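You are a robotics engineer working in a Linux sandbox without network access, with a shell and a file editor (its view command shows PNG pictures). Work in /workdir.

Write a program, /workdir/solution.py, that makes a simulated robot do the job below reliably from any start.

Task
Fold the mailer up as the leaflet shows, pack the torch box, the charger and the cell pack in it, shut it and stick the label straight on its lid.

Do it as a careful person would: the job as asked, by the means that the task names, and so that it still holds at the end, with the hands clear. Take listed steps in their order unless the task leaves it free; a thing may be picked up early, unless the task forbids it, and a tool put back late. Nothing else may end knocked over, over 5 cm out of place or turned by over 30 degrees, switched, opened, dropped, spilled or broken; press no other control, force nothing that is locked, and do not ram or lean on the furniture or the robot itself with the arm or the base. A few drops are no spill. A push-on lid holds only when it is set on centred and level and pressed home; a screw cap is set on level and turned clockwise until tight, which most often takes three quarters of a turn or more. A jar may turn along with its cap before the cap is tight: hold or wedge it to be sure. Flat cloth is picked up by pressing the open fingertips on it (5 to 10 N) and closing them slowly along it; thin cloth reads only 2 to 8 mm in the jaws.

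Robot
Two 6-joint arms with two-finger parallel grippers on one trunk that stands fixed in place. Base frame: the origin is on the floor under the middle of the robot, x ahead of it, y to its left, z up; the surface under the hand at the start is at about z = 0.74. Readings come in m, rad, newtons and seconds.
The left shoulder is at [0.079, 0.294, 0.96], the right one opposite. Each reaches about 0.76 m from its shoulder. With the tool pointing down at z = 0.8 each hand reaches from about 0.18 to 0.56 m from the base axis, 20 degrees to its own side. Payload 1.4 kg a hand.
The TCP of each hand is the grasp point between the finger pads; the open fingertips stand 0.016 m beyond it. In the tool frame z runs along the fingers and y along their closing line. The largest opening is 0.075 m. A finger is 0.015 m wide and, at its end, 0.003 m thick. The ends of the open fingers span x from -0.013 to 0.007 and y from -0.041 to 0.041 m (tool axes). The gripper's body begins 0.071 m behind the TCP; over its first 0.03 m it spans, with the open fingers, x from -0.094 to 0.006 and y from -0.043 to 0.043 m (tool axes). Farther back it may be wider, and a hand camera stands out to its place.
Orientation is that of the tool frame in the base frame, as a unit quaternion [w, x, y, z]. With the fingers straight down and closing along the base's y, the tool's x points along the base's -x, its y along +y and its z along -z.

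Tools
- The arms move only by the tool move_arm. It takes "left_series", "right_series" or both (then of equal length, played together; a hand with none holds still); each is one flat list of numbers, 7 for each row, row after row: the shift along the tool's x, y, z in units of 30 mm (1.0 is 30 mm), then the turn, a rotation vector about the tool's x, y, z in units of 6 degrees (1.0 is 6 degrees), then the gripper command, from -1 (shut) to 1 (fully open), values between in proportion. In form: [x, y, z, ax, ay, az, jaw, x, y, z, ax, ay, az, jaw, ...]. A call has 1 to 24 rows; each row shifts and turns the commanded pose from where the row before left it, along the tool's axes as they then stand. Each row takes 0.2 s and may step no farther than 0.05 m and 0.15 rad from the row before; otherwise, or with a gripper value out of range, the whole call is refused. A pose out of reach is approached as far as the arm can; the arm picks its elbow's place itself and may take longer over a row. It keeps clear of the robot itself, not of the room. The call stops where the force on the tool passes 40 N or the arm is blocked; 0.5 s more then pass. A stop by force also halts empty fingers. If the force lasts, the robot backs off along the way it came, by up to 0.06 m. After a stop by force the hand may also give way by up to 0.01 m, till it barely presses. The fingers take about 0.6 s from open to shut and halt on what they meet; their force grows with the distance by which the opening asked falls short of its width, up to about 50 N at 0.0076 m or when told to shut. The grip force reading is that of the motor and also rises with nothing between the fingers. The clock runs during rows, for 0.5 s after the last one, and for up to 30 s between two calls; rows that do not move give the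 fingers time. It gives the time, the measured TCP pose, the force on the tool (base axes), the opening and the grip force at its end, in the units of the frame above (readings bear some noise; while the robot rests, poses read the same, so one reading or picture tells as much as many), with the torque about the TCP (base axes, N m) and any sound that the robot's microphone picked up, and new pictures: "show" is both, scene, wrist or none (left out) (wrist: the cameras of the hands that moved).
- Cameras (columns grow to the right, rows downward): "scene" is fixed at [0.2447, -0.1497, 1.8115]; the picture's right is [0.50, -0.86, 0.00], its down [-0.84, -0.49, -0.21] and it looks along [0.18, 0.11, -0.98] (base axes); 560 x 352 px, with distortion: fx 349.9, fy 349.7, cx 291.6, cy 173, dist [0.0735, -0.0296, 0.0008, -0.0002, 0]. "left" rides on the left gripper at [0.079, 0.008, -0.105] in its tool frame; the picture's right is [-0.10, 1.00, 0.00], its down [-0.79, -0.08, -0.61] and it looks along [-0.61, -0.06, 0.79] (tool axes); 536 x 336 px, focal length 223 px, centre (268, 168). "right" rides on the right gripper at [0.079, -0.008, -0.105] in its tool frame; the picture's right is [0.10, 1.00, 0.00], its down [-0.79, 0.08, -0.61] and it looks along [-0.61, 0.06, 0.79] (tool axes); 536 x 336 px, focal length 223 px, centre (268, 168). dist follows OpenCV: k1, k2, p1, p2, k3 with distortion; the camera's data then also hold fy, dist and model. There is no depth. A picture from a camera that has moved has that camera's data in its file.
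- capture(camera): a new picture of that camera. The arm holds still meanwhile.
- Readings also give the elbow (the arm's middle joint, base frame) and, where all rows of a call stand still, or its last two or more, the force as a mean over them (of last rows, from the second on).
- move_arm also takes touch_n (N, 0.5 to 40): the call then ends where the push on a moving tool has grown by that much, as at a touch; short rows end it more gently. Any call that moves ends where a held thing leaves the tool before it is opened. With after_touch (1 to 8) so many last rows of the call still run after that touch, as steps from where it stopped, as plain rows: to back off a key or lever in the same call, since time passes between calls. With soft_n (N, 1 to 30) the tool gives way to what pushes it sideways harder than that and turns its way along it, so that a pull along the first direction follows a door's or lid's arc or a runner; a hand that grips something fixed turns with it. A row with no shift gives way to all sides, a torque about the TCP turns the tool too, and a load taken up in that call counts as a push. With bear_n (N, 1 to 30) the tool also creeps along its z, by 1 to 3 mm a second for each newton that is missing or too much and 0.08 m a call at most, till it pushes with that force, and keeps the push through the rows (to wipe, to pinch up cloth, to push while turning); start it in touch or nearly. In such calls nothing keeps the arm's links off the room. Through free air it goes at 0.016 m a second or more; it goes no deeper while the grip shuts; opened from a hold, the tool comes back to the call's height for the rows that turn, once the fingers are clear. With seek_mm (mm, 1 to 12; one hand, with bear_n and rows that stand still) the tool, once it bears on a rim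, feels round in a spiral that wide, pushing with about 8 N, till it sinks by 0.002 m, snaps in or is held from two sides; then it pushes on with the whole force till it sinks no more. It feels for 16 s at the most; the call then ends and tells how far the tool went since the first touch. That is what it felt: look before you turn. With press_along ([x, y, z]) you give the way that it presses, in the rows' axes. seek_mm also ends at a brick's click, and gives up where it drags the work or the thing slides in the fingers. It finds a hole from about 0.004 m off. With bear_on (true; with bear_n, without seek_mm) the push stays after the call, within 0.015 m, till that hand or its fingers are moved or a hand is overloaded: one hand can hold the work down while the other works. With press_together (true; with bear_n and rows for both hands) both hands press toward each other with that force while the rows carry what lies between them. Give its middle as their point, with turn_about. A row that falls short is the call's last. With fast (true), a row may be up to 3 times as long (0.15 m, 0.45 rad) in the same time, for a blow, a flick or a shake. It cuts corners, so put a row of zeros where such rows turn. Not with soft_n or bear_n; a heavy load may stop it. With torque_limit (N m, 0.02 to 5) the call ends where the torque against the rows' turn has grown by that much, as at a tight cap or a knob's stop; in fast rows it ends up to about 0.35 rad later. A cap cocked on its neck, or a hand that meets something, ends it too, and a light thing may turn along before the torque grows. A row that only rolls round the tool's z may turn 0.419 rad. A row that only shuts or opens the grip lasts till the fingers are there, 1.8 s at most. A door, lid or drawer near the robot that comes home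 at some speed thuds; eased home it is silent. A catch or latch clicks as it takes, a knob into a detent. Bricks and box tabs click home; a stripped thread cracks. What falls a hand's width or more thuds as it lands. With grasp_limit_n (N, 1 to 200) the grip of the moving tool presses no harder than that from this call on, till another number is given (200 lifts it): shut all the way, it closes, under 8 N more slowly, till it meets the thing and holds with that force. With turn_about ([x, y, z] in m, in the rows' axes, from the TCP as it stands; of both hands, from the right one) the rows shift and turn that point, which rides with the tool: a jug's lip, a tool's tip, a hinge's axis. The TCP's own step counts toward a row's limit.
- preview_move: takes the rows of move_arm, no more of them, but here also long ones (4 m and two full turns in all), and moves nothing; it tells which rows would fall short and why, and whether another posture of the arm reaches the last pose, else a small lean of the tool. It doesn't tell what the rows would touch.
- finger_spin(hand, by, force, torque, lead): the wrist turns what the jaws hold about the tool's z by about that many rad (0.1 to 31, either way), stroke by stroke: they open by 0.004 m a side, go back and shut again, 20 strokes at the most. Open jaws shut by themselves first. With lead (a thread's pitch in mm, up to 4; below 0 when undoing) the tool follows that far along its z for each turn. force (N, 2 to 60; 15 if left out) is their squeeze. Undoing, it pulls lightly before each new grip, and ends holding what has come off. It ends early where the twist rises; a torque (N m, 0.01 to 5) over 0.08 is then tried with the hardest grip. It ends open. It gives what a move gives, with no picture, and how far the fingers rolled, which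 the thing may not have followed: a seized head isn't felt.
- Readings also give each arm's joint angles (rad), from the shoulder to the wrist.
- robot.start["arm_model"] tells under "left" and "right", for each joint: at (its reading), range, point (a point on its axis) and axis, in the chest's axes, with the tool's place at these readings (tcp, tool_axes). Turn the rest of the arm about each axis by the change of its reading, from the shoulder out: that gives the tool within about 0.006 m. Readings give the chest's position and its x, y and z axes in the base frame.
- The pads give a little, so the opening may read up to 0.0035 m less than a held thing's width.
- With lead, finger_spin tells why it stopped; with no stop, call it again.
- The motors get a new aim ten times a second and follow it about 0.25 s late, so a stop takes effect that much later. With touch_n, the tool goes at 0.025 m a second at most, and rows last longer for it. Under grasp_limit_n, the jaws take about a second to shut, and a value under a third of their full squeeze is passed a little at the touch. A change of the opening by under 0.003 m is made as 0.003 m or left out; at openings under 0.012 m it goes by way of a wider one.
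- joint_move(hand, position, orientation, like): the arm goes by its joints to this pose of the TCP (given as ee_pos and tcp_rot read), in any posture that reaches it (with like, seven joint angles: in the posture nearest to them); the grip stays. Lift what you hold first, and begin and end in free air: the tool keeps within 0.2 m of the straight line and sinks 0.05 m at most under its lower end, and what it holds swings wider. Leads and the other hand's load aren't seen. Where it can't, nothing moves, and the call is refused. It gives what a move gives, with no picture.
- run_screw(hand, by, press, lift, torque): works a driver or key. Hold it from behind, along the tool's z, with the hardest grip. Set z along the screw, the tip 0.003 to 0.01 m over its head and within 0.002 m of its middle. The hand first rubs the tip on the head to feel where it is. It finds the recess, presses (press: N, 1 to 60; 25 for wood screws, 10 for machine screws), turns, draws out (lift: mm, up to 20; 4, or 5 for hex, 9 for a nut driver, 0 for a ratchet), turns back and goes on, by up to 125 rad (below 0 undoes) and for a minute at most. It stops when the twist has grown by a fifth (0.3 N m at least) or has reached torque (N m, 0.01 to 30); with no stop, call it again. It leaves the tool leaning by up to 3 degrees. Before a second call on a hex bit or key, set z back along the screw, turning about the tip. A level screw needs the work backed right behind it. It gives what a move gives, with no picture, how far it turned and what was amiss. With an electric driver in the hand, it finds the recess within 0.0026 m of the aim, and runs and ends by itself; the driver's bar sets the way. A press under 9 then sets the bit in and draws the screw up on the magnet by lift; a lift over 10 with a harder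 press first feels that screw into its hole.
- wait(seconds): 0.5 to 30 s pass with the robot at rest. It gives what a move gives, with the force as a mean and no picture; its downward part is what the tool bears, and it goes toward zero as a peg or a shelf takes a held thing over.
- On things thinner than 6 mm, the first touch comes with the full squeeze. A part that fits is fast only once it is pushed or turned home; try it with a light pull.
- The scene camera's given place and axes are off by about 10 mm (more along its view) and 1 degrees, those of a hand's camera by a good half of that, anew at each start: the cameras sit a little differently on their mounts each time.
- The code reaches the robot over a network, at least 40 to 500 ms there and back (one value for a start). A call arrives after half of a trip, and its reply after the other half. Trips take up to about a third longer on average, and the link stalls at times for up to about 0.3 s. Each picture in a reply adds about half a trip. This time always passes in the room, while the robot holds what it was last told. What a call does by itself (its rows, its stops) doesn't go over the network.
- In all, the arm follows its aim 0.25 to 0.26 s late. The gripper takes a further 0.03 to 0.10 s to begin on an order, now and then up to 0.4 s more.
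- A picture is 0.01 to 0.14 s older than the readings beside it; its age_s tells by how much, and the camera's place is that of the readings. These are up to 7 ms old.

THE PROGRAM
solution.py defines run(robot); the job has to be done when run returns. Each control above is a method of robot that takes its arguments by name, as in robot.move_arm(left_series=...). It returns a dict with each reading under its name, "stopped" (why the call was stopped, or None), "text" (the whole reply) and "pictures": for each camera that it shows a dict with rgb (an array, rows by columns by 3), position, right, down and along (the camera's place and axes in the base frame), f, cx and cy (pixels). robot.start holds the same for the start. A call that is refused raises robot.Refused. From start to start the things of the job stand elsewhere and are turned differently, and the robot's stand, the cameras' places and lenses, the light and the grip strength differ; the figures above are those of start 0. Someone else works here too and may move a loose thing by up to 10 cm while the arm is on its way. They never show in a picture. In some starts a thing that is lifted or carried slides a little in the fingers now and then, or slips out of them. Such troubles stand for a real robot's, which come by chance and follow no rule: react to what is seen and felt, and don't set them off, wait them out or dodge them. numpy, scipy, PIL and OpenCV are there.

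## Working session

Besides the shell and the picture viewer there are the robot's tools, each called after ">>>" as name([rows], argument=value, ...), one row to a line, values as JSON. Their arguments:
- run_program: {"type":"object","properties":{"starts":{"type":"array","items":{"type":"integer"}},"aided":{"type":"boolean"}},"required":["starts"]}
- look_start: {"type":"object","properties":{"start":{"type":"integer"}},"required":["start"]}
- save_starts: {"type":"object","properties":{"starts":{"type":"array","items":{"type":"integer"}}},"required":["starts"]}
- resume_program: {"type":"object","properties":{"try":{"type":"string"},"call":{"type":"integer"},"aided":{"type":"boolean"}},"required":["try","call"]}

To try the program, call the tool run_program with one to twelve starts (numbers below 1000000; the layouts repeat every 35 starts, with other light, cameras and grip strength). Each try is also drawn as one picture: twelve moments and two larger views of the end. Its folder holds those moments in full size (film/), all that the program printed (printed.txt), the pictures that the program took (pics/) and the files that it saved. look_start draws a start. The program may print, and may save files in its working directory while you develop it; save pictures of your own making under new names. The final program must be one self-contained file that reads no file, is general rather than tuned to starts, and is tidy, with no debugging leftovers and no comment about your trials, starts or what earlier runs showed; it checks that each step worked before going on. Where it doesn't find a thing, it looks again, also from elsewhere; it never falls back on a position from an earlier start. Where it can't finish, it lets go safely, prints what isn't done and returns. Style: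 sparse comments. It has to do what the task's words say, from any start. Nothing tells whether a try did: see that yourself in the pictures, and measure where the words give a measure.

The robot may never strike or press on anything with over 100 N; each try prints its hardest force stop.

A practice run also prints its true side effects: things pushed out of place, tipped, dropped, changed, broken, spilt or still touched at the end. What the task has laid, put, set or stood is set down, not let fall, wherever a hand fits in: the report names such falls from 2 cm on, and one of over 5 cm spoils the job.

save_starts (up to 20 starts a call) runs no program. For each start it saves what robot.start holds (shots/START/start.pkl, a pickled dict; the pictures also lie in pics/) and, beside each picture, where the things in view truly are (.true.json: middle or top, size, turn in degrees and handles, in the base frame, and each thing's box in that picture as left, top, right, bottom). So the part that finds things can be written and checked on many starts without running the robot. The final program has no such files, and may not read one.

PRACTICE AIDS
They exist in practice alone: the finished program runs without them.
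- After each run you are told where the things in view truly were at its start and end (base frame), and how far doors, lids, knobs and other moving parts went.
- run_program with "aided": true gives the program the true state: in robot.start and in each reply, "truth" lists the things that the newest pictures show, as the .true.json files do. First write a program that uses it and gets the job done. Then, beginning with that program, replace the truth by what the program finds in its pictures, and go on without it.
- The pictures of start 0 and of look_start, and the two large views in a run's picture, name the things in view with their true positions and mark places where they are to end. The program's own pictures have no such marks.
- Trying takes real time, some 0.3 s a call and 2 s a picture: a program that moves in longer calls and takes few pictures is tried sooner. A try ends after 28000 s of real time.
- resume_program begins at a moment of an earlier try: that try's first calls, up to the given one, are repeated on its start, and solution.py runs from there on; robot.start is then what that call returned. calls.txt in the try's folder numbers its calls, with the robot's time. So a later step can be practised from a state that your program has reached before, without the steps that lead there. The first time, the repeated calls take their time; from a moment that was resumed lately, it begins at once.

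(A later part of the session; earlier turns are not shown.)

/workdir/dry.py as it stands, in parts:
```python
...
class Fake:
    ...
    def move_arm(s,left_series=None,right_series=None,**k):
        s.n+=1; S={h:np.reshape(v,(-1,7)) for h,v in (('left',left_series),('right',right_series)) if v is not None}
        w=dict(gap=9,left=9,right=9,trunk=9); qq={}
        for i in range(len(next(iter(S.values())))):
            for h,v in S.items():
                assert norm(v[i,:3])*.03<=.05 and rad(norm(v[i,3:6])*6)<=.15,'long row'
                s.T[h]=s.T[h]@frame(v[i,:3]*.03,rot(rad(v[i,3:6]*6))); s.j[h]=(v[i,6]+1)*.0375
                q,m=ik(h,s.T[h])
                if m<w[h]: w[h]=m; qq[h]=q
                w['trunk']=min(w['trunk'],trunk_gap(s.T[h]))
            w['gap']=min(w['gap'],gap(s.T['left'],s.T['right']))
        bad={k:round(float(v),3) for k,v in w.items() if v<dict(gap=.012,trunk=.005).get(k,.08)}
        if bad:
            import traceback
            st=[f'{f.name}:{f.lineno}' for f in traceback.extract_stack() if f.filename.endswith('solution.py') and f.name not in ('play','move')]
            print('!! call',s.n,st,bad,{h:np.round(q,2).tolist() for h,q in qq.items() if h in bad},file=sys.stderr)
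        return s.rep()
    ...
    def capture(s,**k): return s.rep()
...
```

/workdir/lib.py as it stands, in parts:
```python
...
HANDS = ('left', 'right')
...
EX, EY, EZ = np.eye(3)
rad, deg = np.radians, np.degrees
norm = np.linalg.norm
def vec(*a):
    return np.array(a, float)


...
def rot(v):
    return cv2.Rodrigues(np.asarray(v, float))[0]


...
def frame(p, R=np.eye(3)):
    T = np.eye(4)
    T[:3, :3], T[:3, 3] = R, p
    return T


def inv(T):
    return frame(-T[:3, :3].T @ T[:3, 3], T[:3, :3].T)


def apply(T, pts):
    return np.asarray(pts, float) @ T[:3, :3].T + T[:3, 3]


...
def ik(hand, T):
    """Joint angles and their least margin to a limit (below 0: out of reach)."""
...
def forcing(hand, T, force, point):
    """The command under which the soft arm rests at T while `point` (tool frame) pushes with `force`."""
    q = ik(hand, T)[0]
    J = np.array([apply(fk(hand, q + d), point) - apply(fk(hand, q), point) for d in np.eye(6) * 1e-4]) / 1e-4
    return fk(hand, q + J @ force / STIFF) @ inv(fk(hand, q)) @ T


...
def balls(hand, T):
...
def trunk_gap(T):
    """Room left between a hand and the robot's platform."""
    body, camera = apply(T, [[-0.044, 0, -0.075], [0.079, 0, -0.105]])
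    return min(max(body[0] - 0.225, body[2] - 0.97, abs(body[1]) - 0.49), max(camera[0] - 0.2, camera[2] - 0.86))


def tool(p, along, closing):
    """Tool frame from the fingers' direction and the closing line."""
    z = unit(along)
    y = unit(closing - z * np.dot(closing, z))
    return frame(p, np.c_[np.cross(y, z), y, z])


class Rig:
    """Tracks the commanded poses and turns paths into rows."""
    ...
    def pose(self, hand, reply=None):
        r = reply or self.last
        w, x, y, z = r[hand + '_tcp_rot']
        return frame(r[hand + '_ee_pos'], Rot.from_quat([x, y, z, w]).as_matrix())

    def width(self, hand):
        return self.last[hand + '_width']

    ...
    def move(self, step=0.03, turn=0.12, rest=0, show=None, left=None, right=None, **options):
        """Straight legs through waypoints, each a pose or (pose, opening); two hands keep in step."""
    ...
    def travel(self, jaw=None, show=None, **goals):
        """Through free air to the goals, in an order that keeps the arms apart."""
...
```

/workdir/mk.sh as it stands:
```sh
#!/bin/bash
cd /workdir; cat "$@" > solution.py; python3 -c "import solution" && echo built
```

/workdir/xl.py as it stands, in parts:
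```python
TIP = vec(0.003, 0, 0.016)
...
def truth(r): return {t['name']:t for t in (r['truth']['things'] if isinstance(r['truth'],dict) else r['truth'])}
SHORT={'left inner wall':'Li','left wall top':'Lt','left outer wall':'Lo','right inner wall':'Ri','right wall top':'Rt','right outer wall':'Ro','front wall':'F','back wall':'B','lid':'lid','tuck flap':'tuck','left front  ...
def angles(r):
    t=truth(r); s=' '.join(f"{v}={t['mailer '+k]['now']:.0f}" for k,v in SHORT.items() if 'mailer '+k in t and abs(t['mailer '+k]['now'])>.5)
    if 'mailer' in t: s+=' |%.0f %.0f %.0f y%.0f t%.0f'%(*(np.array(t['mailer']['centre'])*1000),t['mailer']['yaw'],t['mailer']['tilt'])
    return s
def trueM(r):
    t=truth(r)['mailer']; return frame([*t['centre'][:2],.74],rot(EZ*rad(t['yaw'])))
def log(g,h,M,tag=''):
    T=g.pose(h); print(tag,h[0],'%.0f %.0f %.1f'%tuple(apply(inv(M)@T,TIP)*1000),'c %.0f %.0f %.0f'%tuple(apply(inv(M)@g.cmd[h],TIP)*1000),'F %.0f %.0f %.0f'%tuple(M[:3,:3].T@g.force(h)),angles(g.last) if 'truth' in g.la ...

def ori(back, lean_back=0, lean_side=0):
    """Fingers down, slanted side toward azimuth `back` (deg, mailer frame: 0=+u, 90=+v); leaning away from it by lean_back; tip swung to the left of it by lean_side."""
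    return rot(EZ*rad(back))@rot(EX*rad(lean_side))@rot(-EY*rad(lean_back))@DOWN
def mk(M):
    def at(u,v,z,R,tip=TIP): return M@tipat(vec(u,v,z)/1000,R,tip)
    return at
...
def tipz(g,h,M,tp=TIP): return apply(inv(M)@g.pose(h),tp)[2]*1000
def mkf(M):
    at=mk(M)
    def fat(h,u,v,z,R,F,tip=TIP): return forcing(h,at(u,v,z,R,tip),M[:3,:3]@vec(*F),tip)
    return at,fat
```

>>> resume_program(try="020_start1", call=8, aided=true)

```text
start 1: the program ran to its end; ended at 77 s after 25 calls; force stops 0; side effects: none; picture: runs/032_start1/film.png
truly, at the start (base frame, m): mailer middle [0.411, 0.055, 0.741], turned -83.0 degrees; torch box middle [0.312, 0.351, 0.753], turned 141.0 degrees; mailer inside top [0.415, 0.055, 0.743], turned -83.0 degrees; charger middle [0.607, 0.314, 0.751], turned 164.0 degrees; cell pack middle [0.317, -0.252, 0.752], turned -79.0 degrees; label middle [0.479, -0.366, 0.815], turned -77.0 degrees; mailer right front ear middle [0.334, -0.078, 0.741], turned to -0.0 degrees (shut 90.0, open 0.0); mailer right wall top middle [0.43, -0.109, 0.741], turned to 0.0 degrees (shut 90.0, open 0.0); mailer right inner wall middle [0.434, -0.143, 0.741], turned to 0.0 degrees (shut 90.0, open 0.0); mailer right outer wall middle [0.426, -0.075, 0.741], turned to 0.0 degrees (shut 90.0, open 0.0); mailer left front ear middle [0.306, 0.166, 0.741], turned to -0.0 degrees (shut 90.0, open 0.0); mailer front wall middle [0.319, 0.044, 0.741], turned to 0.0 degrees (shut 90.0, open 0.0); mailer left outer wall middle [0.396, 0.184, 0.741], turned to 0.0 degrees (shut 90.0, open 0.0); mailer left wall top middle [0.392, 0.218, 0.741], turned to 0.0 degrees (shut 90.0, open 0.0); mailer left inner wall middle [0.388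, 0.252, 0.741], turned to 0.0 degrees (shut 90.0, open 0.0); mailer right back ear middle [0.517, -0.056, 0.741], turned to 0.0 degrees (shut 90.0, open 0.0)
truly, at the end (base frame, m): mailer middle [0.395, 0.012, 0.742], turned -88.0 degrees; torch box middle [0.312, 0.351, 0.753], turned 141.0 degrees; mailer inside top [0.399, 0.012, 0.743], turned -88.0 degrees; charger middle [0.609, 0.282, 0.751], turned 163.0 degrees; cell pack middle [0.317, -0.252, 0.752], turned -79.0 degrees; label middle [0.479, -0.366, 0.815], turned -77.0 degrees; mailer right inner wall middle [0.401, -0.187, 0.742], turned to 0.0 degrees (shut 90.0, open 0.0); mailer right wall top middle [0.4, -0.153, 0.742], turned to 0.0 degrees (shut 90.0, open 0.0); mailer right outer wall middle [0.399, -0.118, 0.742], turned to 0.0 degrees (shut 90.0, open 0.0); mailer right front ear middle [0.307, -0.113, 0.742], turned to 0.0 degrees (shut 90.0, open 0.0); mailer left inner wall middle [0.389, 0.211, 0.742], turned to -0.0 degrees (shut 90.0, open 0.0); mailer right back ear middle [0.49, -0.108, 0.742], turned to 0.0 degrees (shut 90.0, open 0.0); mailer left wall top middle [0.39, 0.177, 0.742], turned to 0.0 degrees (shut 90.0, open 0.0); mailer left back ear middle [0.483, 0.137, 0.742], turned to 0.0 degrees (shut 90.0, open 0.0); label feeder middle [0.514, -0.358, 0.777], turned -77.0 degrees; mailer left outer wall middle [0.391, 0.142, 0.742], turned to 0.0 degrees (shut 90.0, open 0.0)
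truly, parts that move: mailer right front ear turns from 90 (shut) to 0 (open) degrees: -0 at the start, -0 to -0 on the way, 0 at the end; mailer right wall top turns from 90 (shut) to 0 (open) degrees: 0 at the start, 0 to 0 on the way, 0 at the end; mailer right inner wall turns from 90 (shut) to 0 (open) degrees: 0 at the start, 0 to 0 on the way, 0 at the end; mailer right outer wall turns from 90 (shut) to 0 (open) degrees: 0 at the start, 0 to 0 on the way, 0 at the end; mailer left front ear turns from 90 (shut) to 0 (open) degrees: -0 at the start, -0 to -0 on the way, 0 at the end; mailer front wall turns from 90 (shut) to 0 (open) degrees: 0 at the start, 0 to 0 on the way, 0 at the end; mailer left outer wall turns from 90 (shut) to 0 (open) degrees: 0 at the start, 0 to 0 on the way, 0 at the end; mailer left wall top turns from 90 (shut) to 0 (open) degrees: 0 at the start, 0 to 0 on the way, 0 at the end
8.309843872240586 r 55 -18 1.5 c 97 -44 -48 F -1 1 16  |394 13 741 y-88 t0
push l -98 204 16.1 c -80 198 13 F -3 -2 -0  |394 13 741 y-88 t0
lift l -63 195 74.4 c -62 193 76 F -1 -4 -1 wL=1 |394 13 741 y-88 t0
off l -122 200 30.2 c -126 198 24 F -2 -2 1 wL=1 |394 13 741 y-88 t0
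push l -97 203 15.2 c -80 198 13 F -3 -3 2  |394 13 741 y-88 t0
lift l -63 197 73.9 c -62 193 76 F 1 2 -0  |395 13 741 y-88 t0
off l -121 200 30.6 c -126 198 24 F -2 -5 1  |395 13 741 y-88 t0
down l -163 200 1.4 c -165 197 -8 F -0 -1 2  |395 13 741 y-88 t0
in l -93 199 5.2 c -95 197 0 F -1 -2 2  |395 12 741 y-88 t0
30 l -93 179 67.9 c -95 178 70 F -0 1 -1  |395 12 741 y-88 t0
60 l -94 131 119.1 c -95 129 120 F -0 2 -1  |395 12 741 y-88 t0
105 l -94 28 133.9 c -95 27 133 F -1 3 -1  |395 12 741 y-88 t0
120 l -93 -4 121.1 c -95 -6 120 F -0 5 -2  |395 12 741 y-88 t0
pin off l -93 -4 120.8 c -95 -6 120 F -1 1 -0  |395 12 742 y-88 t0
150 l -93 -52 76.2 c -95 -55 70 F -1 -1 2  |395 12 742 y-88 t0
165 l -94 -66 43.6 c -95 -69 38 F 0 -0 3  |395 12 742 y-88 t0
180 l -93 -72 7.6 c -95 -74 3 F -1 -1 1  |395 12 742 y-88 t0
back l -218 91 128.8 c -220 90 130 F -0 2 -1  |395 12 742 y-88 t0
```

```bash
cd /workdir
cat > e10.py <<'E'

def run(robot):
    g=Rig(robot); L,Rh=HANDS
    Rr=ori(90,0,20)
    M=trueM(g.last); at,fat=mkf(M)
    J=.07; R=ori(0,15,14); tp=TIP-vec(0,J/2,0); u=-45; e=-123.5
    g.travel(left=at(u,e-14,50,R,tp),right=at(50,45,60,Rr),jaw=dict(left=J,right=0))
    g.move(left=at(u,e-14,15,R,tp),right=at(50,45,15,Rr),step=.015)
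    g.move(left=at(u,e-14,-10,R,tp),right=at(50,45,-8,Rr),step=.005,rest=1); z0=tipz(g,L,M,tp)
    P=g.pose(Rh)
    g.move(right=forcing(Rh,P,M[:3,:3]@vec(0,-3,-30),TIP),step=.01,show='both'); log(g,Rh,M,z0)
    for k,(push,step) in enumerate(((26,.02),(36,.03),(46,.045))):
        g.move(left=[at(u,e-14,z0-3,R,tp),at(u,e+push,z0-3,R,tp)],step=.008,show='wrist'); log(g,L,M,'push')
        g.move(left=[at(u,e+push+dv,z0+z,R,tp) for dv,z in ((5,22),(18,45))],step=step); log(g,L,M,'lift')
        g.move(left=[at(u,e-16,z0+45,R,tp),at(u,e-16,z0+8,R,tp)],step=.015); log(g,L,M,'off')
        if truth(g.last)['mailer front wall']['now']>12: break
        g.move(left=at(u,e-14,-10,R,tp),step=.005)
E
./mk.sh lib.py xl.py e10.py && python dry.py .394 .013 -88
```

```text
built
calls 16
```

>>> resume_program(try="020_start1", call=8, aided=true)

```text
start 1: the program ran to its end; ended at 55 s after 16 calls; force stops 0; side effects: sp mailer is still touched; picture: runs/033_start1/film.png
truly, at the start (base frame, m): mailer middle [0.411, 0.055, 0.741], turned -83.0 degrees; torch box middle [0.312, 0.351, 0.753], turned 141.0 degrees; mailer inside top [0.415, 0.055, 0.743], turned -83.0 degrees; charger middle [0.607, 0.314, 0.751], turned 164.0 degrees; cell pack middle [0.317, -0.252, 0.752], turned -79.0 degrees; label middle [0.479, -0.366, 0.815], turned -77.0 degrees; mailer right front ear middle [0.334, -0.078, 0.741], turned to -0.0 degrees (shut 90.0, open 0.0); mailer right wall top middle [0.43, -0.109, 0.741], turned to 0.0 degrees (shut 90.0, open 0.0); mailer right inner wall middle [0.434, -0.143, 0.741], turned to 0.0 degrees (shut 90.0, open 0.0); mailer right outer wall middle [0.426, -0.075, 0.741], turned to 0.0 degrees (shut 90.0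, open 0.0); mailer left front ear middle [0.306, 0.166, 0.741], turned to -0.0 degrees (shut 90.0, open 0.0); mailer front wall middle [0.319, 0.044, 0.741], turned to 0.0 degrees (shut 90.0, open 0.0); mailer left outer wall middle [0.396, 0.184, 0.741], turned to 0.0 degrees (shut 90.0, open 0.0); mailer left wall top middle [0.392, 0.218, 0.741], turned to 0.0 degrees (shut 90.0, open 0.0); mailer left inner wall middle [0.388, 0.252, 0.741], turned to 0.0 degrees (shut 90.0, open 0.0); mailer right back ear middle [0.517, -0.056, 0.741], turned to 0.0 degrees (shut 90.0, open 0.0)
truly, at the end (base frame, m): mailer middle [0.4, 0.015, 0.742], turned -91.0 degrees; torch box middle [0.312, 0.351, 0.753], turned 141.0 degrees; mailer inside top [0.404, 0.015, 0.743], turned -91.0 degrees; charger middle [0.607, 0.314, 0.751], turned 164.0 degrees; cell pack middle [0.317, -0.252, 0.752], turned -79.0 degrees; label middle [0.479, -0.366, 0.815], turned -77.0 degrees; mailer front wall middle [0.307, 0.018, 0.742], turned to 1.2 degrees (shut 90.0, open 0.0); mailer right back ear middle [0.489, -0.109, 0.742], turned to 0.0 degrees (shut 90.0, open 0.0); mailer back wall middle [0.493, 0.013, 0.742], turned to 0.0 degrees (shut 90.0, open 0.0); mailer left front ear middle [0.311, 0.14, 0.742], turned to 0.0 degrees (shut 90.0, open 0.0); mailer right outer wall middle [0.397, -0.114, 0.742], turned to 0.0 degrees (shut 90.0, open 0.0); mailer right wall top middle [0.396, -0.149, 0.742], turned to 0.0 degrees (shut 90.0, open 0.0); mailer right lid wing middle [0.583, -0.099, 0.742], turned to 0.0 degrees (shut 90.0, open 0.0); mailer left outer wall middle [0.403, 0.145, 0.742], turned to 0.1 degrees (shut 90.0, open 0.0); mailer right inner wall middle [0.395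, -0.184, 0.742], turned to 0.0 degrees (shut 90.0, open 0.0); mailer lid middle [0.584, 0.011, 0.742], turned to -0.0 degrees (shut 90.0, open 0.0)
truly, parts that move: mailer right front ear turns from 90 (shut) to 0 (open) degrees: -0 at the start, -0 to -0 on the way, 0 at the end; mailer right wall top turns from 90 (shut) to 0 (open) degrees: 0 at the start, 0 to 0 on the way, 0 at the end; mailer right inner wall turns from 90 (shut) to 0 (open) degrees: 0 at the start, 0 to 0 on the way, 0 at the end; mailer right outer wall turns from 90 (shut) to 0 (open) degrees: 0 at the start, 0 to 0 on the way, 0 at the end; mailer left front ear turns from 90 (shut) to 0 (open) degrees: -0 at the start, -0 to -0 on the way, 0 at the end; mailer front wall turns from 90 (shut) to 0 (open) degrees: 0 at the start, 0 to 1.2 on the way, 1.2 at the end; mailer left outer wall turns from 90 (shut) to 0 (open) degrees: 0 at the start, 0 to 0.1 on the way, 0.1 at the end; mailer left wall top turns from 90 (shut) to 0 (open) degrees: 0 at the start, 0 to 0 on the way, -0 at the end
5.656590829541504 r 50 41 -3.1 c 118 -27 -88 F -2 5 25  |394 13 742 y-88 t0
push l -45 -86 10.0 c -45 -64 11 F -2 -5 2  |394 13 742 y-88 t0
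lift l -40 -49 58.4 c -45 -46 59 F 0 0 -0 F=1 |395 13 742 y-88 t0
off l -41 -102 26.4 c -45 -106 22 F 0 1 2 F=1 |395 13 742 y-88 t0
push l -45 -84 8.7 c -45 -54 11 F -1 -7 3 F=1 |395 13 742 y-88 t0
lift l -38 -37 58.8 c -45 -36 59 F -2 -2 0 F=1 |397 15 742 y-90 t0
off l -40 -103 27.2 c -45 -106 22 F -0 -1 2 F=1 |397 15 742 y-90 t0
push l -45 -79 7.3 c -45 -44 11 F -1 -6 2  |398 15 742 y-90 t0
lift l -36 -26 61.3 c -45 -26 59 F -1 -0 -0 F=1 |400 15 742 y-91 t0
off l -40 -104 26.1 c -45 -106 22 F -0 1 1 F=1 |400 15 742 y-91 t0
```

```bash
cd /workdir
python - <<'E'
s=open('dry.py').read()
s=s.replace("w=dict(gap=9,left=9,right=9,trunk=9)","w=dict(gap=9,left=9,right=9,trunk=9,table=9)")
s=s.replace("                w['trunk']=","                b=balls(h,s.T[h])[2:]; zt=min(apply(s.T[h],[.003,0,.016])[2]-.74,0); w['table']=min(w['table'],(b[:,2]-b[:,3]).min()-.74-zt)\n                w['trunk']=")
s=s.replace("dict(gap=.012,trunk=.005)","dict(gap=.012,trunk=.005,table=.008)")
open('dry.py','w').write(s)
E
cat > e11.py <<'E'

def run(robot):
    g=Rig(robot); L,Rh=HANDS
    Rr=ori(90,0,20)
    M=trueM(g.last); at,fat=mkf(M)
    J=.07; R=ori(90,15,-12); tp=TIP+vec(0,J/2,0); v=85
    g.travel(left=at(-165,v,50,R,tp),right=at(55,-20,60,Rr),jaw=dict(left=J,right=0))
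    g.move(left=at(-165,v,15,R,tp),right=at(55,-20,15,Rr),step=.015)
    g.move(left=at(-165,v,-10,R,tp),right=at(55,-20,-8,Rr),step=.005,rest=1); z0=tipz(g,L,M,tp)
    g.move(right=forcing(Rh,g.pose(Rh),vec(0,0,-22),TIP),step=.01); log(g,Rh,M,z0)
    g.move(left=[at(-165,v,z0-3,R,tp),at(-151+24,v,z0-3,R,tp)],step=.008)
    g.move(left=[at(-151+28,v,z0+15,R,tp),at(-151+34,v,z0+30,R,tp),at(-151+44,v,z0+45,R,tp)],step=.02); log(g,L,M,'lift')
    g.move(left=[at(-175,v,z0+45,R,tp)],step=.015)
    J=.04; R=ori(90,-8,-42); tp=TIP+vec(0,J/2,0); v=90
    g.move(left=[(at(-190,v,40,R,tp),J),at(-175,v,15,R,tp)])
    g.move(left=at(-170,v,-6,R,tp),step=.005,rest=1); z0=tipz(g,L,M,tp); log(g,L,M,'down')
    g.move(left=[at(-165,v,z0+1,R,tp),at(-116,v,z0+1,R,tp)],step=.008,show='wrist'); log(g,L,M,'in')
    G=at(-104,v,z0+12,R)
    g.move(left=(G,0),step=.004,rest=3,show='wrist',grasp_limit_n=30); log(g,L,M,'grip %.4f'%g.width(L))
    H=M@frame(vec(0,.0615,.0015))
    def turn(a): return H@frame(vec(0,0,0),rot(EX*rad(a)))@inv(H)@G
    for a in (15,30,45):
        g.move(left=turn(a),step=.008,turn=.06,show='both' if a==45 else None); log(g,L,M,a)
    g.move(left=turn(20),step=.008,turn=.06); log(g,L,M,'back')
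    g.move(left=[(turn(20),.02),(turn(20),.02),turn(20)@frame(vec(0,0,-.07))],step=.015,show='both'); log(g,L,M,'off')
    R=ori(90,20,-55); r=135; e=-140
    g.move(left=[at(-200,120,70,R),(at(e-30,61.5+r,30,R),0)]); 
    g.move(left=[at(e-20,61.5+r,10,R),at(e+45,61.5+r,10,R)],step=.01,show='both'); log(g,L,M,'in')
    def arc(a): return at(e+45,61.5+r*np.cos(rad(a)),r*np.sin(rad(a))+3,ori(90,20*max(0,1-a/60),-55))
    for A in ((10,20,30),(45,60),(75,90,105),(120,)):
        g.move(left=[arc(a) for a in A],step=.015,show='both'); log(g,L,M,A[-1])
    g.move(right=[frame(EZ*.01)@g.pose(Rh),at(230,-30,40,Rr)],step=.02); log(g,L,M,'pin off')
    for A in ((135,150),(165,),(180,)):
        g.move(left=[arc(a) for a in A],step=.015,show='both'); log(g,L,M,A[-1])
    g.move(left=[arc(a) for a in (165,140,115,90,70)]+[at(-220,90,130,R)],step=.02,show='both'); log(g,L,M,'back')
E
./mk.sh lib.py xl.py e11.py && python dry.py .394 .013 -88
```

```text
built
calls 27
```

>>> resume_program(try="020_start1", call=8, aided=true)

```text
start 1: the program ran to its end; ended at 81 s after 27 calls; force stops 0; side effects: none; picture: runs/034_start1/film.png
truly, at the start (base frame, m): mailer middle [0.411, 0.055, 0.741], turned -83.0 degrees; torch box middle [0.312, 0.351, 0.753], turned 141.0 degrees; mailer inside top [0.415, 0.055, 0.743], turned -83.0 degrees; charger middle [0.607, 0.314, 0.751], turned 164.0 degrees; cell pack middle [0.317, -0.252, 0.752], turned -79.0 degrees; label middle [0.479, -0.366, 0.815], turned -77.0 degrees; mailer right front ear middle [0.334, -0.078, 0.741], turned to -0.0 degrees (shut 90.0, open 0.0); mailer right wall top middle [0.43, -0.109, 0.741], turned to 0.0 degrees (shut 90.0, open 0.0); mailer right inner wall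 middle [0.434, -0.143, 0.741], turned to 0.0 degrees (shut 90.0, open 0.0); mailer right outer wall middle [0.426, -0.075, 0.741], turned to 0.0 degrees (shut 90.0, open 0.0); mailer left front ear middle [0.306, 0.166, 0.741], turned to -0.0 degrees (shut 90.0, open 0.0); mailer front wall middle [0.319, 0.044, 0.741], turned to 0.0 degrees (shut 90.0, open 0.0); mailer left outer wall middle [0.396, 0.184, 0.741], turned to 0.0 degrees (shut 90.0, open 0.0); mailer left wall top middle [0.392, 0.218, 0.741], turned to 0.0 degrees (shut 90.0, open 0.0); mailer left inner wall middle [0.388, 0.252, 0.741], turned to 0.0 degrees (shut 90.0, open 0.0); mailer right back ear middle [0.517, -0.056, 0.741], turned to 0.0 degrees (shut 90.0, open 0.0)
truly, at the end (base frame, m): mailer middle [0.398, 0.01, 0.741], turned -90.0 degrees; torch box middle [0.312, 0.351, 0.753], turned 141.0 degrees; mailer inside top [0.402, 0.01, 0.743], turned -90.0 degrees; charger middle [0.607, 0.314, 0.751], turned 164.0 degrees; cell pack middle [0.317, -0.252, 0.752], turned -79.0 degrees; label middle [0.479, -0.366, 0.815], turned -77.0 degrees; mailer right inner wall middle [0.397, -0.189, 0.742], turned to 0.0 degrees (shut 90.0, open 0.0); mailer right wall top middle [0.397, -0.155, 0.742], turned to 0.0 degrees (shut 90.0, open 0.0); mailer right outer wall middle [0.398, -0.12, 0.742], turned to 0.0 degrees (shut 90.0, open 0.0); mailer right front ear middle [0.306, -0.112, 0.742], turned to 0.0 degrees (shut 90.0, open 0.0); mailer right back ear middle [0.488, -0.112, 0.75], turned to 0.0 degrees (shut 90.0, open 0.0); mailer left inner wall middle [0.398, 0.209, 0.742], turned to -0.0 degrees (shut 90.0, open 0.0); mailer left back ear middle [0.486, 0.13, 0.76], turned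 to 22.0 degrees (shut 90.0, open 0.0); mailer left wall top middle [0.398, 0.175, 0.742], turned to 0.0 degrees (shut 90.0, open 0.0); mailer left lid wing middle [0.577, 0.118, 0.784], turned to 25.8 degrees (shut 90.0, open 0.0); mailer left outer wall middle [0.398, 0.14, 0.742], turned to 0.0 degrees (shut 90.0, open 0.0)
truly, parts that move: mailer right front ear turns from 90 (shut) to 0 (open) degrees: -0 at the start, -0 to -0 on the way, 0 at the end; mailer right wall top turns from 90 (shut) to 0 (open) degrees: 0 at the start, 0 to 0 on the way, 0 at the end; mailer right inner wall turns from 90 (shut) to 0 (open) degrees: 0 at the start, 0 to 0 on the way, 0 at the end; mailer right outer wall turns from 90 (shut) to 0 (open) degrees: 0 at the start, 0 to 0 on the way, 0 at the end; mailer left front ear turns from 90 (shut) to 0 (open) degrees: -0 at the start, -0 to -0 on the way, 0 at the end; mailer front wall turns from 90 (shut) to 0 (open) degrees: 0 at the start, 0 to 0 on the way, 0 at the end; mailer left outer wall turns from 90 (shut) to 0 (open) degrees: 0 at the start, 0 to 0 on the way, 0 at the end; mailer left wall top turns from 90 (shut) to 0 (open) degrees: 0 at the start, 0 to 0 on the way, 0 at the end
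3.620508647284113 r 55 -18 1.1 c 102 -47 -52 F -1 2 18  |394 13 741 y-88 t0
lift l -90 90 53.9 c -73 85 56 F -4 -3 1 eLB=49 |394 13 741 y-88 t0
down l -154 94 11.4 c -155 90 7 F 0 -2 2 eLB=21 |394 13 741 y-88 t0
in l -102 92 12.4 c -101 90 12 F -1 1 -0 eLB=28 |394 13 741 y-88 t0
grip 0.0026 l -102 91 9.6 c -104 90 10 F -1 -8 2 eLB=45 |394 13 742 y-88 t0
15 l -102 90 18.4 c -104 87 17 F -0 3 -0 B=12 eLB=45 |394 13 741 y-87 t0
30 l -102 86 27.7 c -104 82 23 F -0 3 0 B=25 eLB=45 |394 13 741 y-87 t0
45 l -102 80 35.3 c -104 76 28 F -4 0 6 eLB=45 |394 13 741 y-87 t0
back l -102 90 20.9 c -104 85 19 F 0 -4 0 B=15 eLB=47 |394 13 741 y-87 t0
off l -148 77 68.9 c -150 77 71 F 0 2 -1 eLB=22 |394 13 741 y-87 t0
in l -108 210 13.1 c -95 197 10 F -4 -1 1 B=14 eLB=22 |397 11 741 y-89 t0
30 l -104 185 61.0 c -95 178 70 F -1 -1 -3 B=30 lid=3 eLB=22 wL=13 |398 10 741 y-90 t0
60 l -102 136 105.5 c -95 129 120 F -1 -5 -2 B=48 lid=6 eLB=22 wL=34 |398 10 742 y-90 t0
105 l -97 30 131.0 c -95 27 133 F -1 4 -1 B=16 eLB=22 |398 10 741 y-90 t0
120 l -96 -4 118.2 c -95 -6 120 F -0 2 -1 B=16 eLB=22 |398 10 741 y-90 t0
pin off l -96 -4 118.4 c -95 -6 120 F -1 2 0 eLB=22 |398 10 741 y-90 t0
150 l -94 -52 73.0 c -95 -55 70 F -0 2 1 eLB=22 |398 10 741 y-90 t0
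165 l -94 -65 41.5 c -95 -69 38 F -1 1 0 eLB=22 |398 10 741 y-90 t0
180 l -94 -69 6.0 c -95 -74 3 F -1 -1 2 eLB=22 |398 10 741 y-90 t0
back l -218 91 128.9 c -220 90 130 F -1 2 -0 eLB=22 wL=26 |398 10 741 y-90 t0
```

```bash
cd /workdir
python - <<'E'
s=open('e11.py').read()
s=s.replace("R=ori(90,-8,-42); tp=TIP+vec(0,J/2,0); v=90","R=ori(90,-14,-42); tp=TIP+vec(0,J/2,0); v=96")
s=s.replace("for a in (15,30,45):","for a in (30,45,60):").replace("a==45","a==60").replace("turn(20)","turn(25)")
a=s.index("    R=ori(90,20,-55)"); b=s.index("    for A in ((10,20,30)")
s=s[:a]+'''    R=ori(90,20,-55); r=145; e=-140
    g.move(left=[at(-200,120,70,R),(at(e-30,61.5+r,30,R),0)]); 
    g.move(left=[at(e-20,61.5+r,3,R),at(-72,61.5+r,3,R)],step=.01,show='both'); log(g,L,M,'in')
    def arc(a):
        k=np.interp(a,[0,25,60,130,175],[0,0,1,1,0])
        return at(-72+12*min(1,a/60),61.5+r*np.cos(rad(a)),r*np.sin(rad(a))+3,ori(90,20*max(0,1-a/60),-55-15*k))
'''+s[b:]
open('e11.py','w').write(s)
E
./mk.sh lib.py xl.py e11.py && python dry.py .394 .013 -88
```

```text
built
calls 28!! call 8 ['run:297'] {'left': -0.028} {'left': [0.01, 1.4, 0.48, 1.56, -0.71, 0.18]}
!! call 9 ['run:298'] {'left': 0.034} {'left': [-0.03, 1.46, 0.54, 1.41, -0.73, 0.13]}
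!! call 10 ['run:299'] {'left': 0.035} {'left': [-0.04, 1.46, 0.54, 1.4, -0.73, 0.12]}
!! call 11 ['run:301'] {'left': 0.037} {'left': [-0.13, 1.46, 0.55, 1.32, -0.75, 0.0]}
```

```bash
cd /workdir && sed -i 's/R=ori(90,-14,-42); tp=TIP+vec(0,J\/2,0); v=96/R=ori(90,-8,-42); tp=TIP+vec(0,J\/2,0); v=92/' e11.py && ./mk.sh lib.py xl.py e11.py && python dry.py .394 .013 -88
```

```text
built
calls 28
```

>>> resume_program(try="020_start1", call=8, aided=true)

```text
start 1: the program ran to its end; ended at 84 s after 28 calls; force stops 0; side effects: none; picture: runs/035_start1/film.png
truly, at the start (base frame, m): mailer middle [0.411, 0.055, 0.741], turned -83.0 degrees; torch box middle [0.312, 0.351, 0.753], turned 141.0 degrees; mailer inside top [0.415, 0.055, 0.743], turned -83.0 degrees; charger middle [0.607, 0.314, 0.751], turned 164.0 degrees; cell pack middle [0.317, -0.252, 0.752], turned -79.0 degrees; label middle [0.479, -0.366, 0.815], turned -77.0 degrees; mailer right front ear middle [0.334, -0.078, 0.741], turned to -0.0 degrees (shut 90.0, open 0.0); mailer right wall top middle [0.43, -0.109, 0.741], turned to 0.0 degrees (shut 90.0, open 0.0); mailer right inner wall middle [0.434, -0.143, 0.741], turned to 0.0 degrees (shut 90.0, open 0.0); mailer right outer wall middle [0.426, -0.075, 0.741], turned to 0.0 degrees (shut 90.0, open 0.0); mailer left front ear middle [0.306, 0.166, 0.741], turned to -0.0 degrees (shut 90.0, open 0.0); mailer front wall middle [0.319, 0.044, 0.741], turned to 0.0 degrees (shut 90.0, open 0.0); mailer left outer wall middle [0.396, 0.184, 0.741], turned to 0.0 degrees (shut 90.0, open 0.0); mailer left wall top middle [0.392, 0.218, 0.741], turned to 0.0 degrees (shut 90.0, open 0.0); mailer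 left inner wall middle [0.388, 0.252, 0.741], turned to 0.0 degrees (shut 90.0, open 0.0); mailer right back ear middle [0.517, -0.056, 0.741], turned to 0.0 degrees (shut 90.0, open 0.0)
truly, at the end (base frame, m): mailer middle [0.399, 0.004, 0.741], turned -92.0 degrees; torch box middle [0.312, 0.351, 0.753], turned 141.0 degrees; mailer inside top [0.403, 0.004, 0.743], turned -92.0 degrees; charger middle [0.607, 0.314, 0.751], turned 164.0 degrees; cell pack middle [0.317, -0.252, 0.752], turned -79.0 degrees; label middle [0.479, -0.366, 0.815], turned -77.0 degrees; mailer right inner wall middle [0.392, -0.195, 0.742], turned to 0.0 degrees (shut 90.0, open 0.0); mailer right wall top middle [0.394, -0.161, 0.742], turned to 0.0 degrees (shut 90.0, open 0.0); mailer right outer wall middle [0.395, -0.126, 0.742], turned to 0.0 degrees (shut 90.0, open 0.0); mailer right front ear middle [0.303, -0.115, 0.742], turned to 0.0 degrees (shut 90.0, open 0.0); mailer right back ear middle [0.487, -0.122, 0.742], turned to 0.0 degrees (shut 90.0, open 0.0); mailer left inner wall middle [0.406, 0.203, 0.742], turned to 0.0 degrees (shut 90.0, open 0.0); mailer left wall top middle [0.405, 0.168, 0.742], turned to 0.0 degrees (shut 90.0, open 0.0); mailer left back ear middle [0.495, 0.123, 0.743], turned to 3.4 degrees (shut 90.0, open 0.0); label feeder middle [0.514, -0.358, 0.777], turned -77.0 degrees; mailer left outer wall middle [0.404, 0.134, 0.742], turned to 0.0 degrees (shut 90.0, open 0.0)
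truly, parts that move: mailer right front ear turns from 90 (shut) to 0 (open) degrees: -0 at the start, -0 to -0 on the way, 0 at the end; mailer right wall top turns from 90 (shut) to 0 (open) degrees: 0 at the start, 0 to 0 on the way, 0 at the end; mailer right inner wall turns from 90 (shut) to 0 (open) degrees: 0 at the start, 0 to 0 on the way, 0 at the end; mailer right outer wall turns from 90 (shut) to 0 (open) degrees: 0 at the start, 0 to 0 on the way, 0 at the end; mailer left front ear turns from 90 (shut) to 0 (open) degrees: -0 at the start, -0 to -0 on the way, 0 at the end; mailer front wall turns from 90 (shut) to 0 (open) degrees: 0 at the start, 0 to 0 on the way, 0 at the end; mailer left outer wall turns from 90 (shut) to 0 (open) degrees: 0 at the start, 0 to 0 on the way, 0 at the end; mailer left wall top turns from 90 (shut) to 0 (open) degrees: 0 at the start, 0 to 0 on the way, 0 at the end
3.7392170657755233 r 55 -19 1.2 c 102 -47 -52 F -0 1 18  |394 13 741 y-88 t0
lift l -73 87 55.0 c -73 85 56 F -0 -3 -1 eLB=4 |394 13 741 y-88 t0
down l -154 96 11.4 c -155 92 7 F 0 -2 -0 eLB=4 |394 13 741 y-88 t0
in l -126 99 11.6 c -101 92 12 F -7 3 2 eLB=4 |395 11 741 y-88 t0
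grip 0.0088 l -128 106 4.2 c -104 92 10 F -6 -2 1 eLB=6 |397 6 741 y-90 t0
30 l -102 86 25.0 c -104 84 24 F 1 5 -3 eLB=3 |399 4 741 y-92 t0
45 l -102 79 29.2 c -104 77 29 F 1 3 -2 eLB=3 |399 4 741 y-92 t0
60 l -101 73 33.8 c -104 69 32 F 0 3 -2 eLB=3 |399 4 741 y-92 t0
back l -101 89 26.9 c -104 86 22 F 0 -2 0 eLB=3 |399 4 741 y-92 t0
off l -148 75 72.2 c -150 73 73 F 1 3 -3 eLB=3 |399 4 741 y-92 t0
in l -70 208 8.6 c -72 207 3 F 0 1 -0 eLB=3 |399 4 741 y-92 t0
30 l -64 190 72.0 c -66 187 76 F -0 3 -2 eLB=3 |399 4 741 y-92 t0
60 l -58 136 127.5 c -60 134 129 F 0 -5 -0 eLB=3 |399 4 741 y-92 t0
105 l -60 27 144.7 c -60 24 143 F -1 2 -2 eLB=3 |399 4 741 y-92 t0
120 l -59 -9 130.6 c -60 -11 129 F -0 3 -1  |399 4 741 y-92 t0
pin off l -59 -9 130.4 c -60 -11 129 F -0 0 -0 eLB=3 |399 4 741 y-92 t0
150 l -58 -61 78.9 c -60 -64 75 F -0 1 0  |399 4 741 y-92 t0
165 l -57 -74 46.2 c -60 -79 41 F -0 1 1  |399 4 741 y-92 t0
180 l -58 -80 7.8 c -60 -84 3 F 0 -1 1  |399 4 741 y-92 t0
back l -218 92 130.3 c -220 90 130 F 1 1 -1 eLB=3 |399 4 741 y-92 t0
```

```bash
cd /workdir && cat >> xl.py <<'E'
LONG={v:k for k,v in SHORT.items()}
def ang(g,k):
    t=truth(g.last)
    if 'mailer '+LONG[k] not in t:
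        for c in ('scene','left','right'):
            t=truth(g.robot.capture(camera=c))
            if 'mailer '+LONG[k] in t: break
    return t.get('mailer '+LONG[k],{'now':np.nan})['now']
E
python - <<'E'
s=open('e11.py').read()
a=s.index("    g.move(left=[at(-165,v,z0-3"); b=s.index("    J=.04")
s=s[:a]+'''    for k in range(4):
        g.move(left=[at(-165,v,z0-3,R,tp),at(-151+30,v,z0-3,R,tp)],step=.008)
        g.move(left=[at(-151+34,v,z0+20,R,tp),at(-151+46,v,z0+45,R,tp)],step=.03); log(g,L,M,'lift')
        g.move(left=[at(-175,v,z0+45,R,tp)],step=.015)
        if ang(g,'eLB')>14: break
        g.move(left=at(-170,v,12,R,tp),step=.015); g.move(left=at(-165,v,-10,R,tp),step=.005)
'''+s[b:]
open('e11.py','w').write(s)
E
./mk.sh lib.py xl.py e11.py
```

```text
built
```

>>> resume_program(try="020_start1", call=8, aided=true)

```text
start 1: the program ran to its end; ended at 84 s after 28 calls; force stops 0; side effects: sp mailer right side is still touched; picture: runs/036_start1/film.png
truly, at the start (base frame, m): mailer middle [0.411, 0.055, 0.741], turned -83.0 degrees; torch box middle [0.312, 0.351, 0.753], turned 141.0 degrees; mailer inside top [0.415, 0.055, 0.743], turned -83.0 degrees; charger middle [0.607, 0.314, 0.751], turned 164.0 degrees; cell pack middle [0.317, -0.252, 0.752], turned -79.0 degrees; label middle [0.479, -0.366, 0.815], turned -77.0 degrees; mailer right front ear middle [0.334, -0.078, 0.741], turned to -0.0 degrees (shut 90.0, open 0.0); mailer right wall top middle [0.43, -0.109, 0.741], turned to 0.0 degrees (shut 90.0, open 0.0); mailer right inner wall middle [0.434, -0.143, 0.741], turned to 0.0 degrees (shut 90.0, open 0.0); mailer right outer wall middle [0.426, -0.075, 0.741], turned to 0.0 degrees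 (shut 90.0, open 0.0); mailer left front ear middle [0.306, 0.166, 0.741], turned to -0.0 degrees (shut 90.0, open 0.0); mailer front wall middle [0.319, 0.044, 0.741], turned to 0.0 degrees (shut 90.0, open 0.0); mailer left outer wall middle [0.396, 0.184, 0.741], turned to 0.0 degrees (shut 90.0, open 0.0); mailer left wall top middle [0.392, 0.218, 0.741], turned to 0.0 degrees (shut 90.0, open 0.0); mailer left inner wall middle [0.388, 0.252, 0.741], turned to 0.0 degrees (shut 90.0, open 0.0); mailer right back ear middle [0.517, -0.056, 0.741], turned to 0.0 degrees (shut 90.0, open 0.0)
truly, at the end (base frame, m): mailer middle [0.341, -0.107, 0.767], turned -60.0 degrees; torch box middle [0.312, 0.351, 0.753], turned 141.0 degrees; mailer inside top [0.345, -0.105, 0.767], turned -60.0 degrees; charger middle [0.607, 0.314, 0.751], turned 164.0 degrees; cell pack middle [0.327, -0.313, 0.752], turned -77.0 degrees; label middle [0.479, -0.366, 0.815], turned -77.0 degrees; mailer right outer wall middle [0.406, -0.22, 0.767], turned to 0.1 degrees (shut 90.0, open 0.0); mailer right front ear middle [0.33, -0.255, 0.805], turned to 1.0 degrees (shut 90.0, open 0.0); mailer right wall top middle [0.424, -0.25, 0.767], turned to 0.7 degrees (shut 90.0, open 0.0); mailer right inner wall middle [0.441, -0.28, 0.768], turned to 0.2 degrees (shut 90.0, open 0.0); mailer right back ear middle [0.477, -0.17, 0.742], turned to 0.3 degrees (shut 90.0, open 0.0); mailer front wall middle [0.268, -0.15, 0.805], turned to 0.7 degrees (shut 90.0, open 0.0); mailer back wall middle [0.417, -0.064, 0.742], turned to 24.9 degrees (shut 90.0, open 0.0); label feeder middle [0.514, -0.358, 0.777], turned -77.0 degrees; mailer right lid wing middle [0.552, -0.113, 0.743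], turned to 1.2 degrees (shut 90.0, open 0.0); mailer left lid wing middle [0.442, 0.078, 0.746], turned to 7.6 degrees (shut 90.0, open 0.0)
truly, parts that move: mailer right front ear turns from 90 (shut) to 0 (open) degrees: -0 at the start, -0 to 3.4 on the way, 1 at the end; mailer right wall top turns from 90 (shut) to 0 (open) degrees: 0 at the start, 0 to 0.8 on the way, 0.7 at the end; mailer right inner wall turns from 90 (shut) to 0 (open) degrees: 0 at the start, 0 to 0.2 on the way, 0.2 at the end; mailer right outer wall turns from 90 (shut) to 0 (open) degrees: 0 at the start, 0 to 2.2 on the way, 0.1 at the end; mailer left front ear turns from 90 (shut) to 0 (open) degrees: -0 at the start, -0 to -0 on the way, 0 at the end; mailer front wall turns from 90 (shut) to 0 (open) degrees: 0 at the start, 0 to 0.7 on the way, 0.7 at the end; mailer left outer wall turns from 90 (shut) to 0 (open) degrees: 0 at the start, 0 to 0 on the way, 0 at the end; mailer left wall top turns from 90 (shut) to 0 (open) degrees: 0 at the start, 0 to 0 on the way, 0 at the end
3.620508647284113 r 55 -18 1.2 c 102 -47 -52 F -1 2 18  |394 13 741 y-88 t0
lift l -91 90 52.2 c -71 85 56 F -2 2 0 eLB=46 |394 13 741 y-88 t0
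down l -154 96 10.8 c -155 92 7 F 0 -6 1 eLB=20 |394 13 741 y-88 t0
in l -104 95 12.3 c -101 92 12 F -1 8 -1 eLB=26 |394 13 741 y-88 t0
grip 0.0024 l -102 93 9.1 c -104 92 9 F -1 -9 2 eLB=45 |394 13 742 y-88 t0
30 l -101 89 28.9 c -104 84 24 F -1 2 0 B=25 eLB=45 |394 13 741 y-87 t0
45 l -101 83 37.1 c -104 78 29 F -2 2 3 B=39 eLB=45 |394 13 741 y-87 t0
60 l -101 75 43.7 c -104 70 32 F -4 -0 6 eLB=44 |394 13 741 y-87 t0
back l -102 93 24.1 c -104 86 21 F 1 -4 -0 B=18 eLB=47 |394 13 742 y-88 t0
off l -147 77 72.0 c -150 73 72 F 0 2 -1 eLB=22 |394 13 741 y-88 t0
in l -86 221 7.9 c -72 207 3 F -4 -4 2 B=21 eLB=22 wL=2 |398 10 741 y-91 t0
30 l -75 193 61.9 c -66 187 76 F -0 6 -3 B=39 lid=3 eLB=22 wL=11 |403 7 741 y-94 t0
60 l -65 142 117.0 c -60 134 129 F 0 -4 -1 B=59 lid=7 eLB=22 wL=20 |405 6 741 y-95 t0
105 l -77 62 131.2 c -60 24 143 F -5 9 -4 Ro=2 B=62 lid=3 eRF=2 eLB=22 wL=14 |356 -15 745 y-74 t2
120 l -76 30 124.9 c -60 -11 129 F -7 9 -1 Ro=1 B=62 lid=4 eRF=1 eLB=22 wL=9 |343 -26 744 y-66 t1
pin off l -61 2 130.5 c -60 -11 129 F -0 0 -0 Rt=1 Ro=1 B=38 lid=2 eRF=3 eLB=22 wL=8 |317 -82 761 y-51 t8
150 l -58 -60 78.1 c -60 -64 75 F -2 2 -3 Rt=1 Ro=1 B=38 lid=2 eRF=1 eLB=22 wL=8 |288 -110 742 y-44 t0
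165 l -58 -73 46.1 c -60 -79 41 F -1 1 2 Rt=1 Ro=1 B=35 lid=2 eRF=1 eLB=22 wL=8 |288 -110 741 y-44 t0
180 l -58 -79 8.9 c -60 -84 3 F -1 -0 1 Rt=1 B=27 eRF=1 eLB=22 wL=7 |288 -112 742 y-44 t0
back l -217 92 130.2 c -220 90 130 F -1 3 1 Rt=1 F=1 B=25 lid=-1 eRF=1 wL=8 wR=1 |341 -107 767 y-60 t24
```

```bash
cd /workdir
cat > card.py <<'E'


# The mailer: panel -> (parent, hinge point, way out from the hinge, outline), flat, in mm; u is right, v toward the lid.
def box(u0, u1, v0, v1):
    return [(u0, v0), (u1, v0), (u1, v1), (u0, v1)]


def blank():
    panels = {'floor': (None, (0, 0), (0, 1), box(-98.3, 98.3, -61.5, 61.5)),
              'F': ('floor', (0, -61.5), (0, -1), box(-95, 95, -123.5, -61.5)),
              'B': ('floor', (0, 61.5), (0, 1), box(-95, 95, 61.5, 124.2)),
              'lid': ('B', (0, 124.2), (0, 1), box(-87, 87, 124.2, 244)),
              'tuck': ('lid', (0, 244), (0, 1), [(82, 244), (82, 283), (76, 295), (64, 302),
                                                 (-64, 302), (-76, 295), (-82, 283), (-82, 244)])}
    ear = vec([95, 65], [148, 65], [151, 68], [151, 107], [127, 120.5], [95, 123])
    wing = vec([87, 127], [100, 131], [112, 140], [125, 156], [140, 179], [140, 221], [87, 239])
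    for s, n in ((-1, 'L'), (1, 'R')):
        for name, parent, outline in ((n + 'o', 'floor', box(98.3, 161.4, -62.5, 62.5)),
                                      (n + 't', n + 'o', box(161.4, 168.1, -60, 60)),
                                      (n + 'i', n + 't', [(168.1, -59), (228.5, -56.5), (228.5, 56.5), (168.1, 59)]),
                                      (f'e{n}B', 'B', ear), (f'e{n}F', 'F', ear * [1, -1]), ('w' + n, 'lid', wing)):
            outline = np.array(outline, float)
            panels[name] = (parent, (s * outline[0, 0], 0), (s, 0), outline * [s, 1])
    return {k: (p, vec(*h, 1.5) / 1000, np.cross(vec(*d, 0), EZ), np.c_[o, np.full(len(o), 1.5)] / 1000)
            for k, (p, h, d, o) in panels.items()}


PANELS = blank()


def about(point, turn):
    R = rot(turn)
    return frame(point - R @ point, R)


def fold(angles):
    """Each panel's motion from the flat blank, for hinge angles in degrees."""
    out = {None: np.eye(4)}
    for name, (parent, point, axis, _) in PANELS.items():
        out[name] = out[parent] @ about(point, axis * rad(angles.get(name, 0)))
    del out[None]
    return out
E
cat > clr.py <<'E'
# design tool: clearance between hand and card
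from lib import *
exec(open('card.py').read()); exec(open('xl.py').read())
def tri(y):
    P=[]
    for z in np.arange(16,-72,-6.):
        s=(16-z)/87
        for x in np.linspace(7-s,-13-81*s,int(3+14*s)): P.append([x,y,z,1.7])
    return P
BODY=[[x,y,z,0] for x in np.linspace(-94,6,8) for y in np.linspace(-43,43,7) for z in (-71,-86,-101) if z==-71 or x in(-94,6) or abs(y)==43]
def parts(h,T,jaw):
    b=balls(h,T)
    f=lambda P:np.c_[apply(T,np.array(P)[:,:3]/1000),np.array(P)[:,3]/1000]
    return dict(fp=f(tri(jaw*500+1.7)),fm=f(tri(-jaw*500-1.7)),body=np.vstack([f(BODY),b[6:8]]),cam=b[8:10],wrist=b[10:15],arm=b[15:])
def pdist(P,name,W):
    o=PANELS[name][3]; L=apply(inv(W),P[:,:3]); o2=o[:,:2]
    e=np.roll(o2,-1,0)-o2; d=L[:,None,:2]-o2; t=np.clip((d*e).sum(-1)/(e*e).sum(-1),0,1)
    dd=norm(d-t[...,None]*e,axis=-1).min(1); c=e[:,0]*d[...,1]-e[:,1]*d[...,0]
    dd[(c>=0).all(1)|(c<=0).all(1)]=0
    return np.hypot(dd,L[:,2]-.0015)-.0015-P[:,3]
def clear(h,T,jaw,M,angles,skip=(),panels=None):
    """{(part,panel):mm}"""
    F=fold(angles); out={}
    for pn,P in parts(h,T,jaw).items():
        for k in panels or PANELS:
            if (pn,k) in skip or pn in skip or k in skip: continue
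            out[pn,k]=pdist(P,k,M@F[k]).min()*1000
        if pn[0]!='f': out[pn,'table']=((P[:,2]-P[:,3]).min()-.74)*1000
    return out
def worst(d,n=3): return ' '.join('%s/%s=%.0f'%(*k,v) for k,v in sorted(d.items(),key=lambda kv:kv[1])[:n])
def Mat(x=.385,y=0,yaw=-90): return frame([x,y,.74],rot(EZ*rad(yaw)))
E
cat > /tmp/t1.py <<'E'
from clr import *
M=Mat(); at=mk(M); res=[]
for u,v in ((55,-25),(70,-25),(55,-40)):
  for back in range(0,360,15):
    for lb in (-30,-15,0,15,30,45):
      for ls in (-45,-30,-15,0,15,30,45):
        R=ori(back,lb,ls)
        if -R[2,2]<np.cos(rad(48)): continue
        T=at(u,v,3,R)
        if ik('right',T)[1]<.1 or trunk_gap(T)<.005: continue
        c=clear('right',T,0,M,{},panels=['floor'])
        if min(v for k,v in c.items() if k[1]=='table')<15: continue
        for B in range(90,181,5):
            c=clear('right',T,0,M,{'B':B},panels=['B','lid','tuck','wR','eRB'])
            if min(c.values())<0: break
        res.append((B,u,v,back,lb,ls,round(deg(np.arccos(-R[2,2]))),worst(c,1)))
res.sort(reverse=True)
for r in res[:14]: print(r)
for r in [r for r in res if r[6]<=31][:10]: print(r)
E
PYTHONPATH=. python /tmp/t1.py
```

```text
Traceback (most recent call last):
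  File "/tmp/t1.py", line 1, in <module>
    from clr import *
  File "/workdir/clr.py", line 2, in <module>
    from lib import *
  File "/workdir/lib.py", line 2, in <module>
    import cv2
ModuleNotFoundError: No module named 'cv2'
```

```bash
cd /workdir && time python - < /tmp/t1.py
```

```text
(140, 55, -40, 210, 0, -45, 45, 'wrist/tuck=-3')
(140, 55, -40, 195, 0, -45, 45, 'wrist/tuck=-6')
(140, 55, -40, 180, 15, -45, 47, 'wrist/tuck=-1')
(140, 55, -40, 45, 15, 45, 47, 'body/wR=-8')
(135, 70, -25, 240, 0, -45, 45, 'body/wR=-1')
(135, 70, -25, 225, 15, -45, 47, 'body/wR=-1')
(135, 70, -25, 195, 0, -45, 45, 'wrist/tuck=-15')
(135, 70, -25, 30, 0, 45, 45, 'body/wR=-1')
(135, 55, -25, 225, 15, -45, 47, 'body/wR=-1')
(135, 55, -25, 195, 0, -45, 45, 'wrist/tuck=-14')
(135, 55, -40, 225, 15, -45, 47, 'body/wR=-1')
(135, 55, -40, 225, 0, -45, 45, 'wrist/tuck=-11')
(135, 55, -40, 225, -15, -30, 33, 'wrist/tuck=-16')
(135, 55, -40, 195, 15, -45, 47, 'wrist/tuck=-3')
(125, 55, -40, 225, 0, -30, 30, 'wrist/tuck=-17')
(125, 55, -40, 225, -15, -15, 21, 'wrist/tuck=-11')
(125, 55, -40, 210, 0, -30, 30, 'wrist/tuck=-9')
(125, 55, -40, 195, 0, -30, 30, 'wrist/tuck=-8')
(125, 55, -40, 180, 0, -30, 30, 'wrist/tuck=-12')
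(120, 70, -25, 225, 0, -30, 30, 'wrist/tuck=-13')
(120, 70, -25, 225, -15, -15, 21, 'wrist/tuck=-9')
(120, 70, -25, 210, 0, -30, 30, 'wrist/tuck=-5')
(120, 70, -25, 210, -15, -15, 21, 'wrist/tuck=-18')
(120, 70, -25, 195, 0, -30, 30, 'wrist/tuck=-4')
real	0m19.065s
user	0m18.959s
sys	0m0.092s
```

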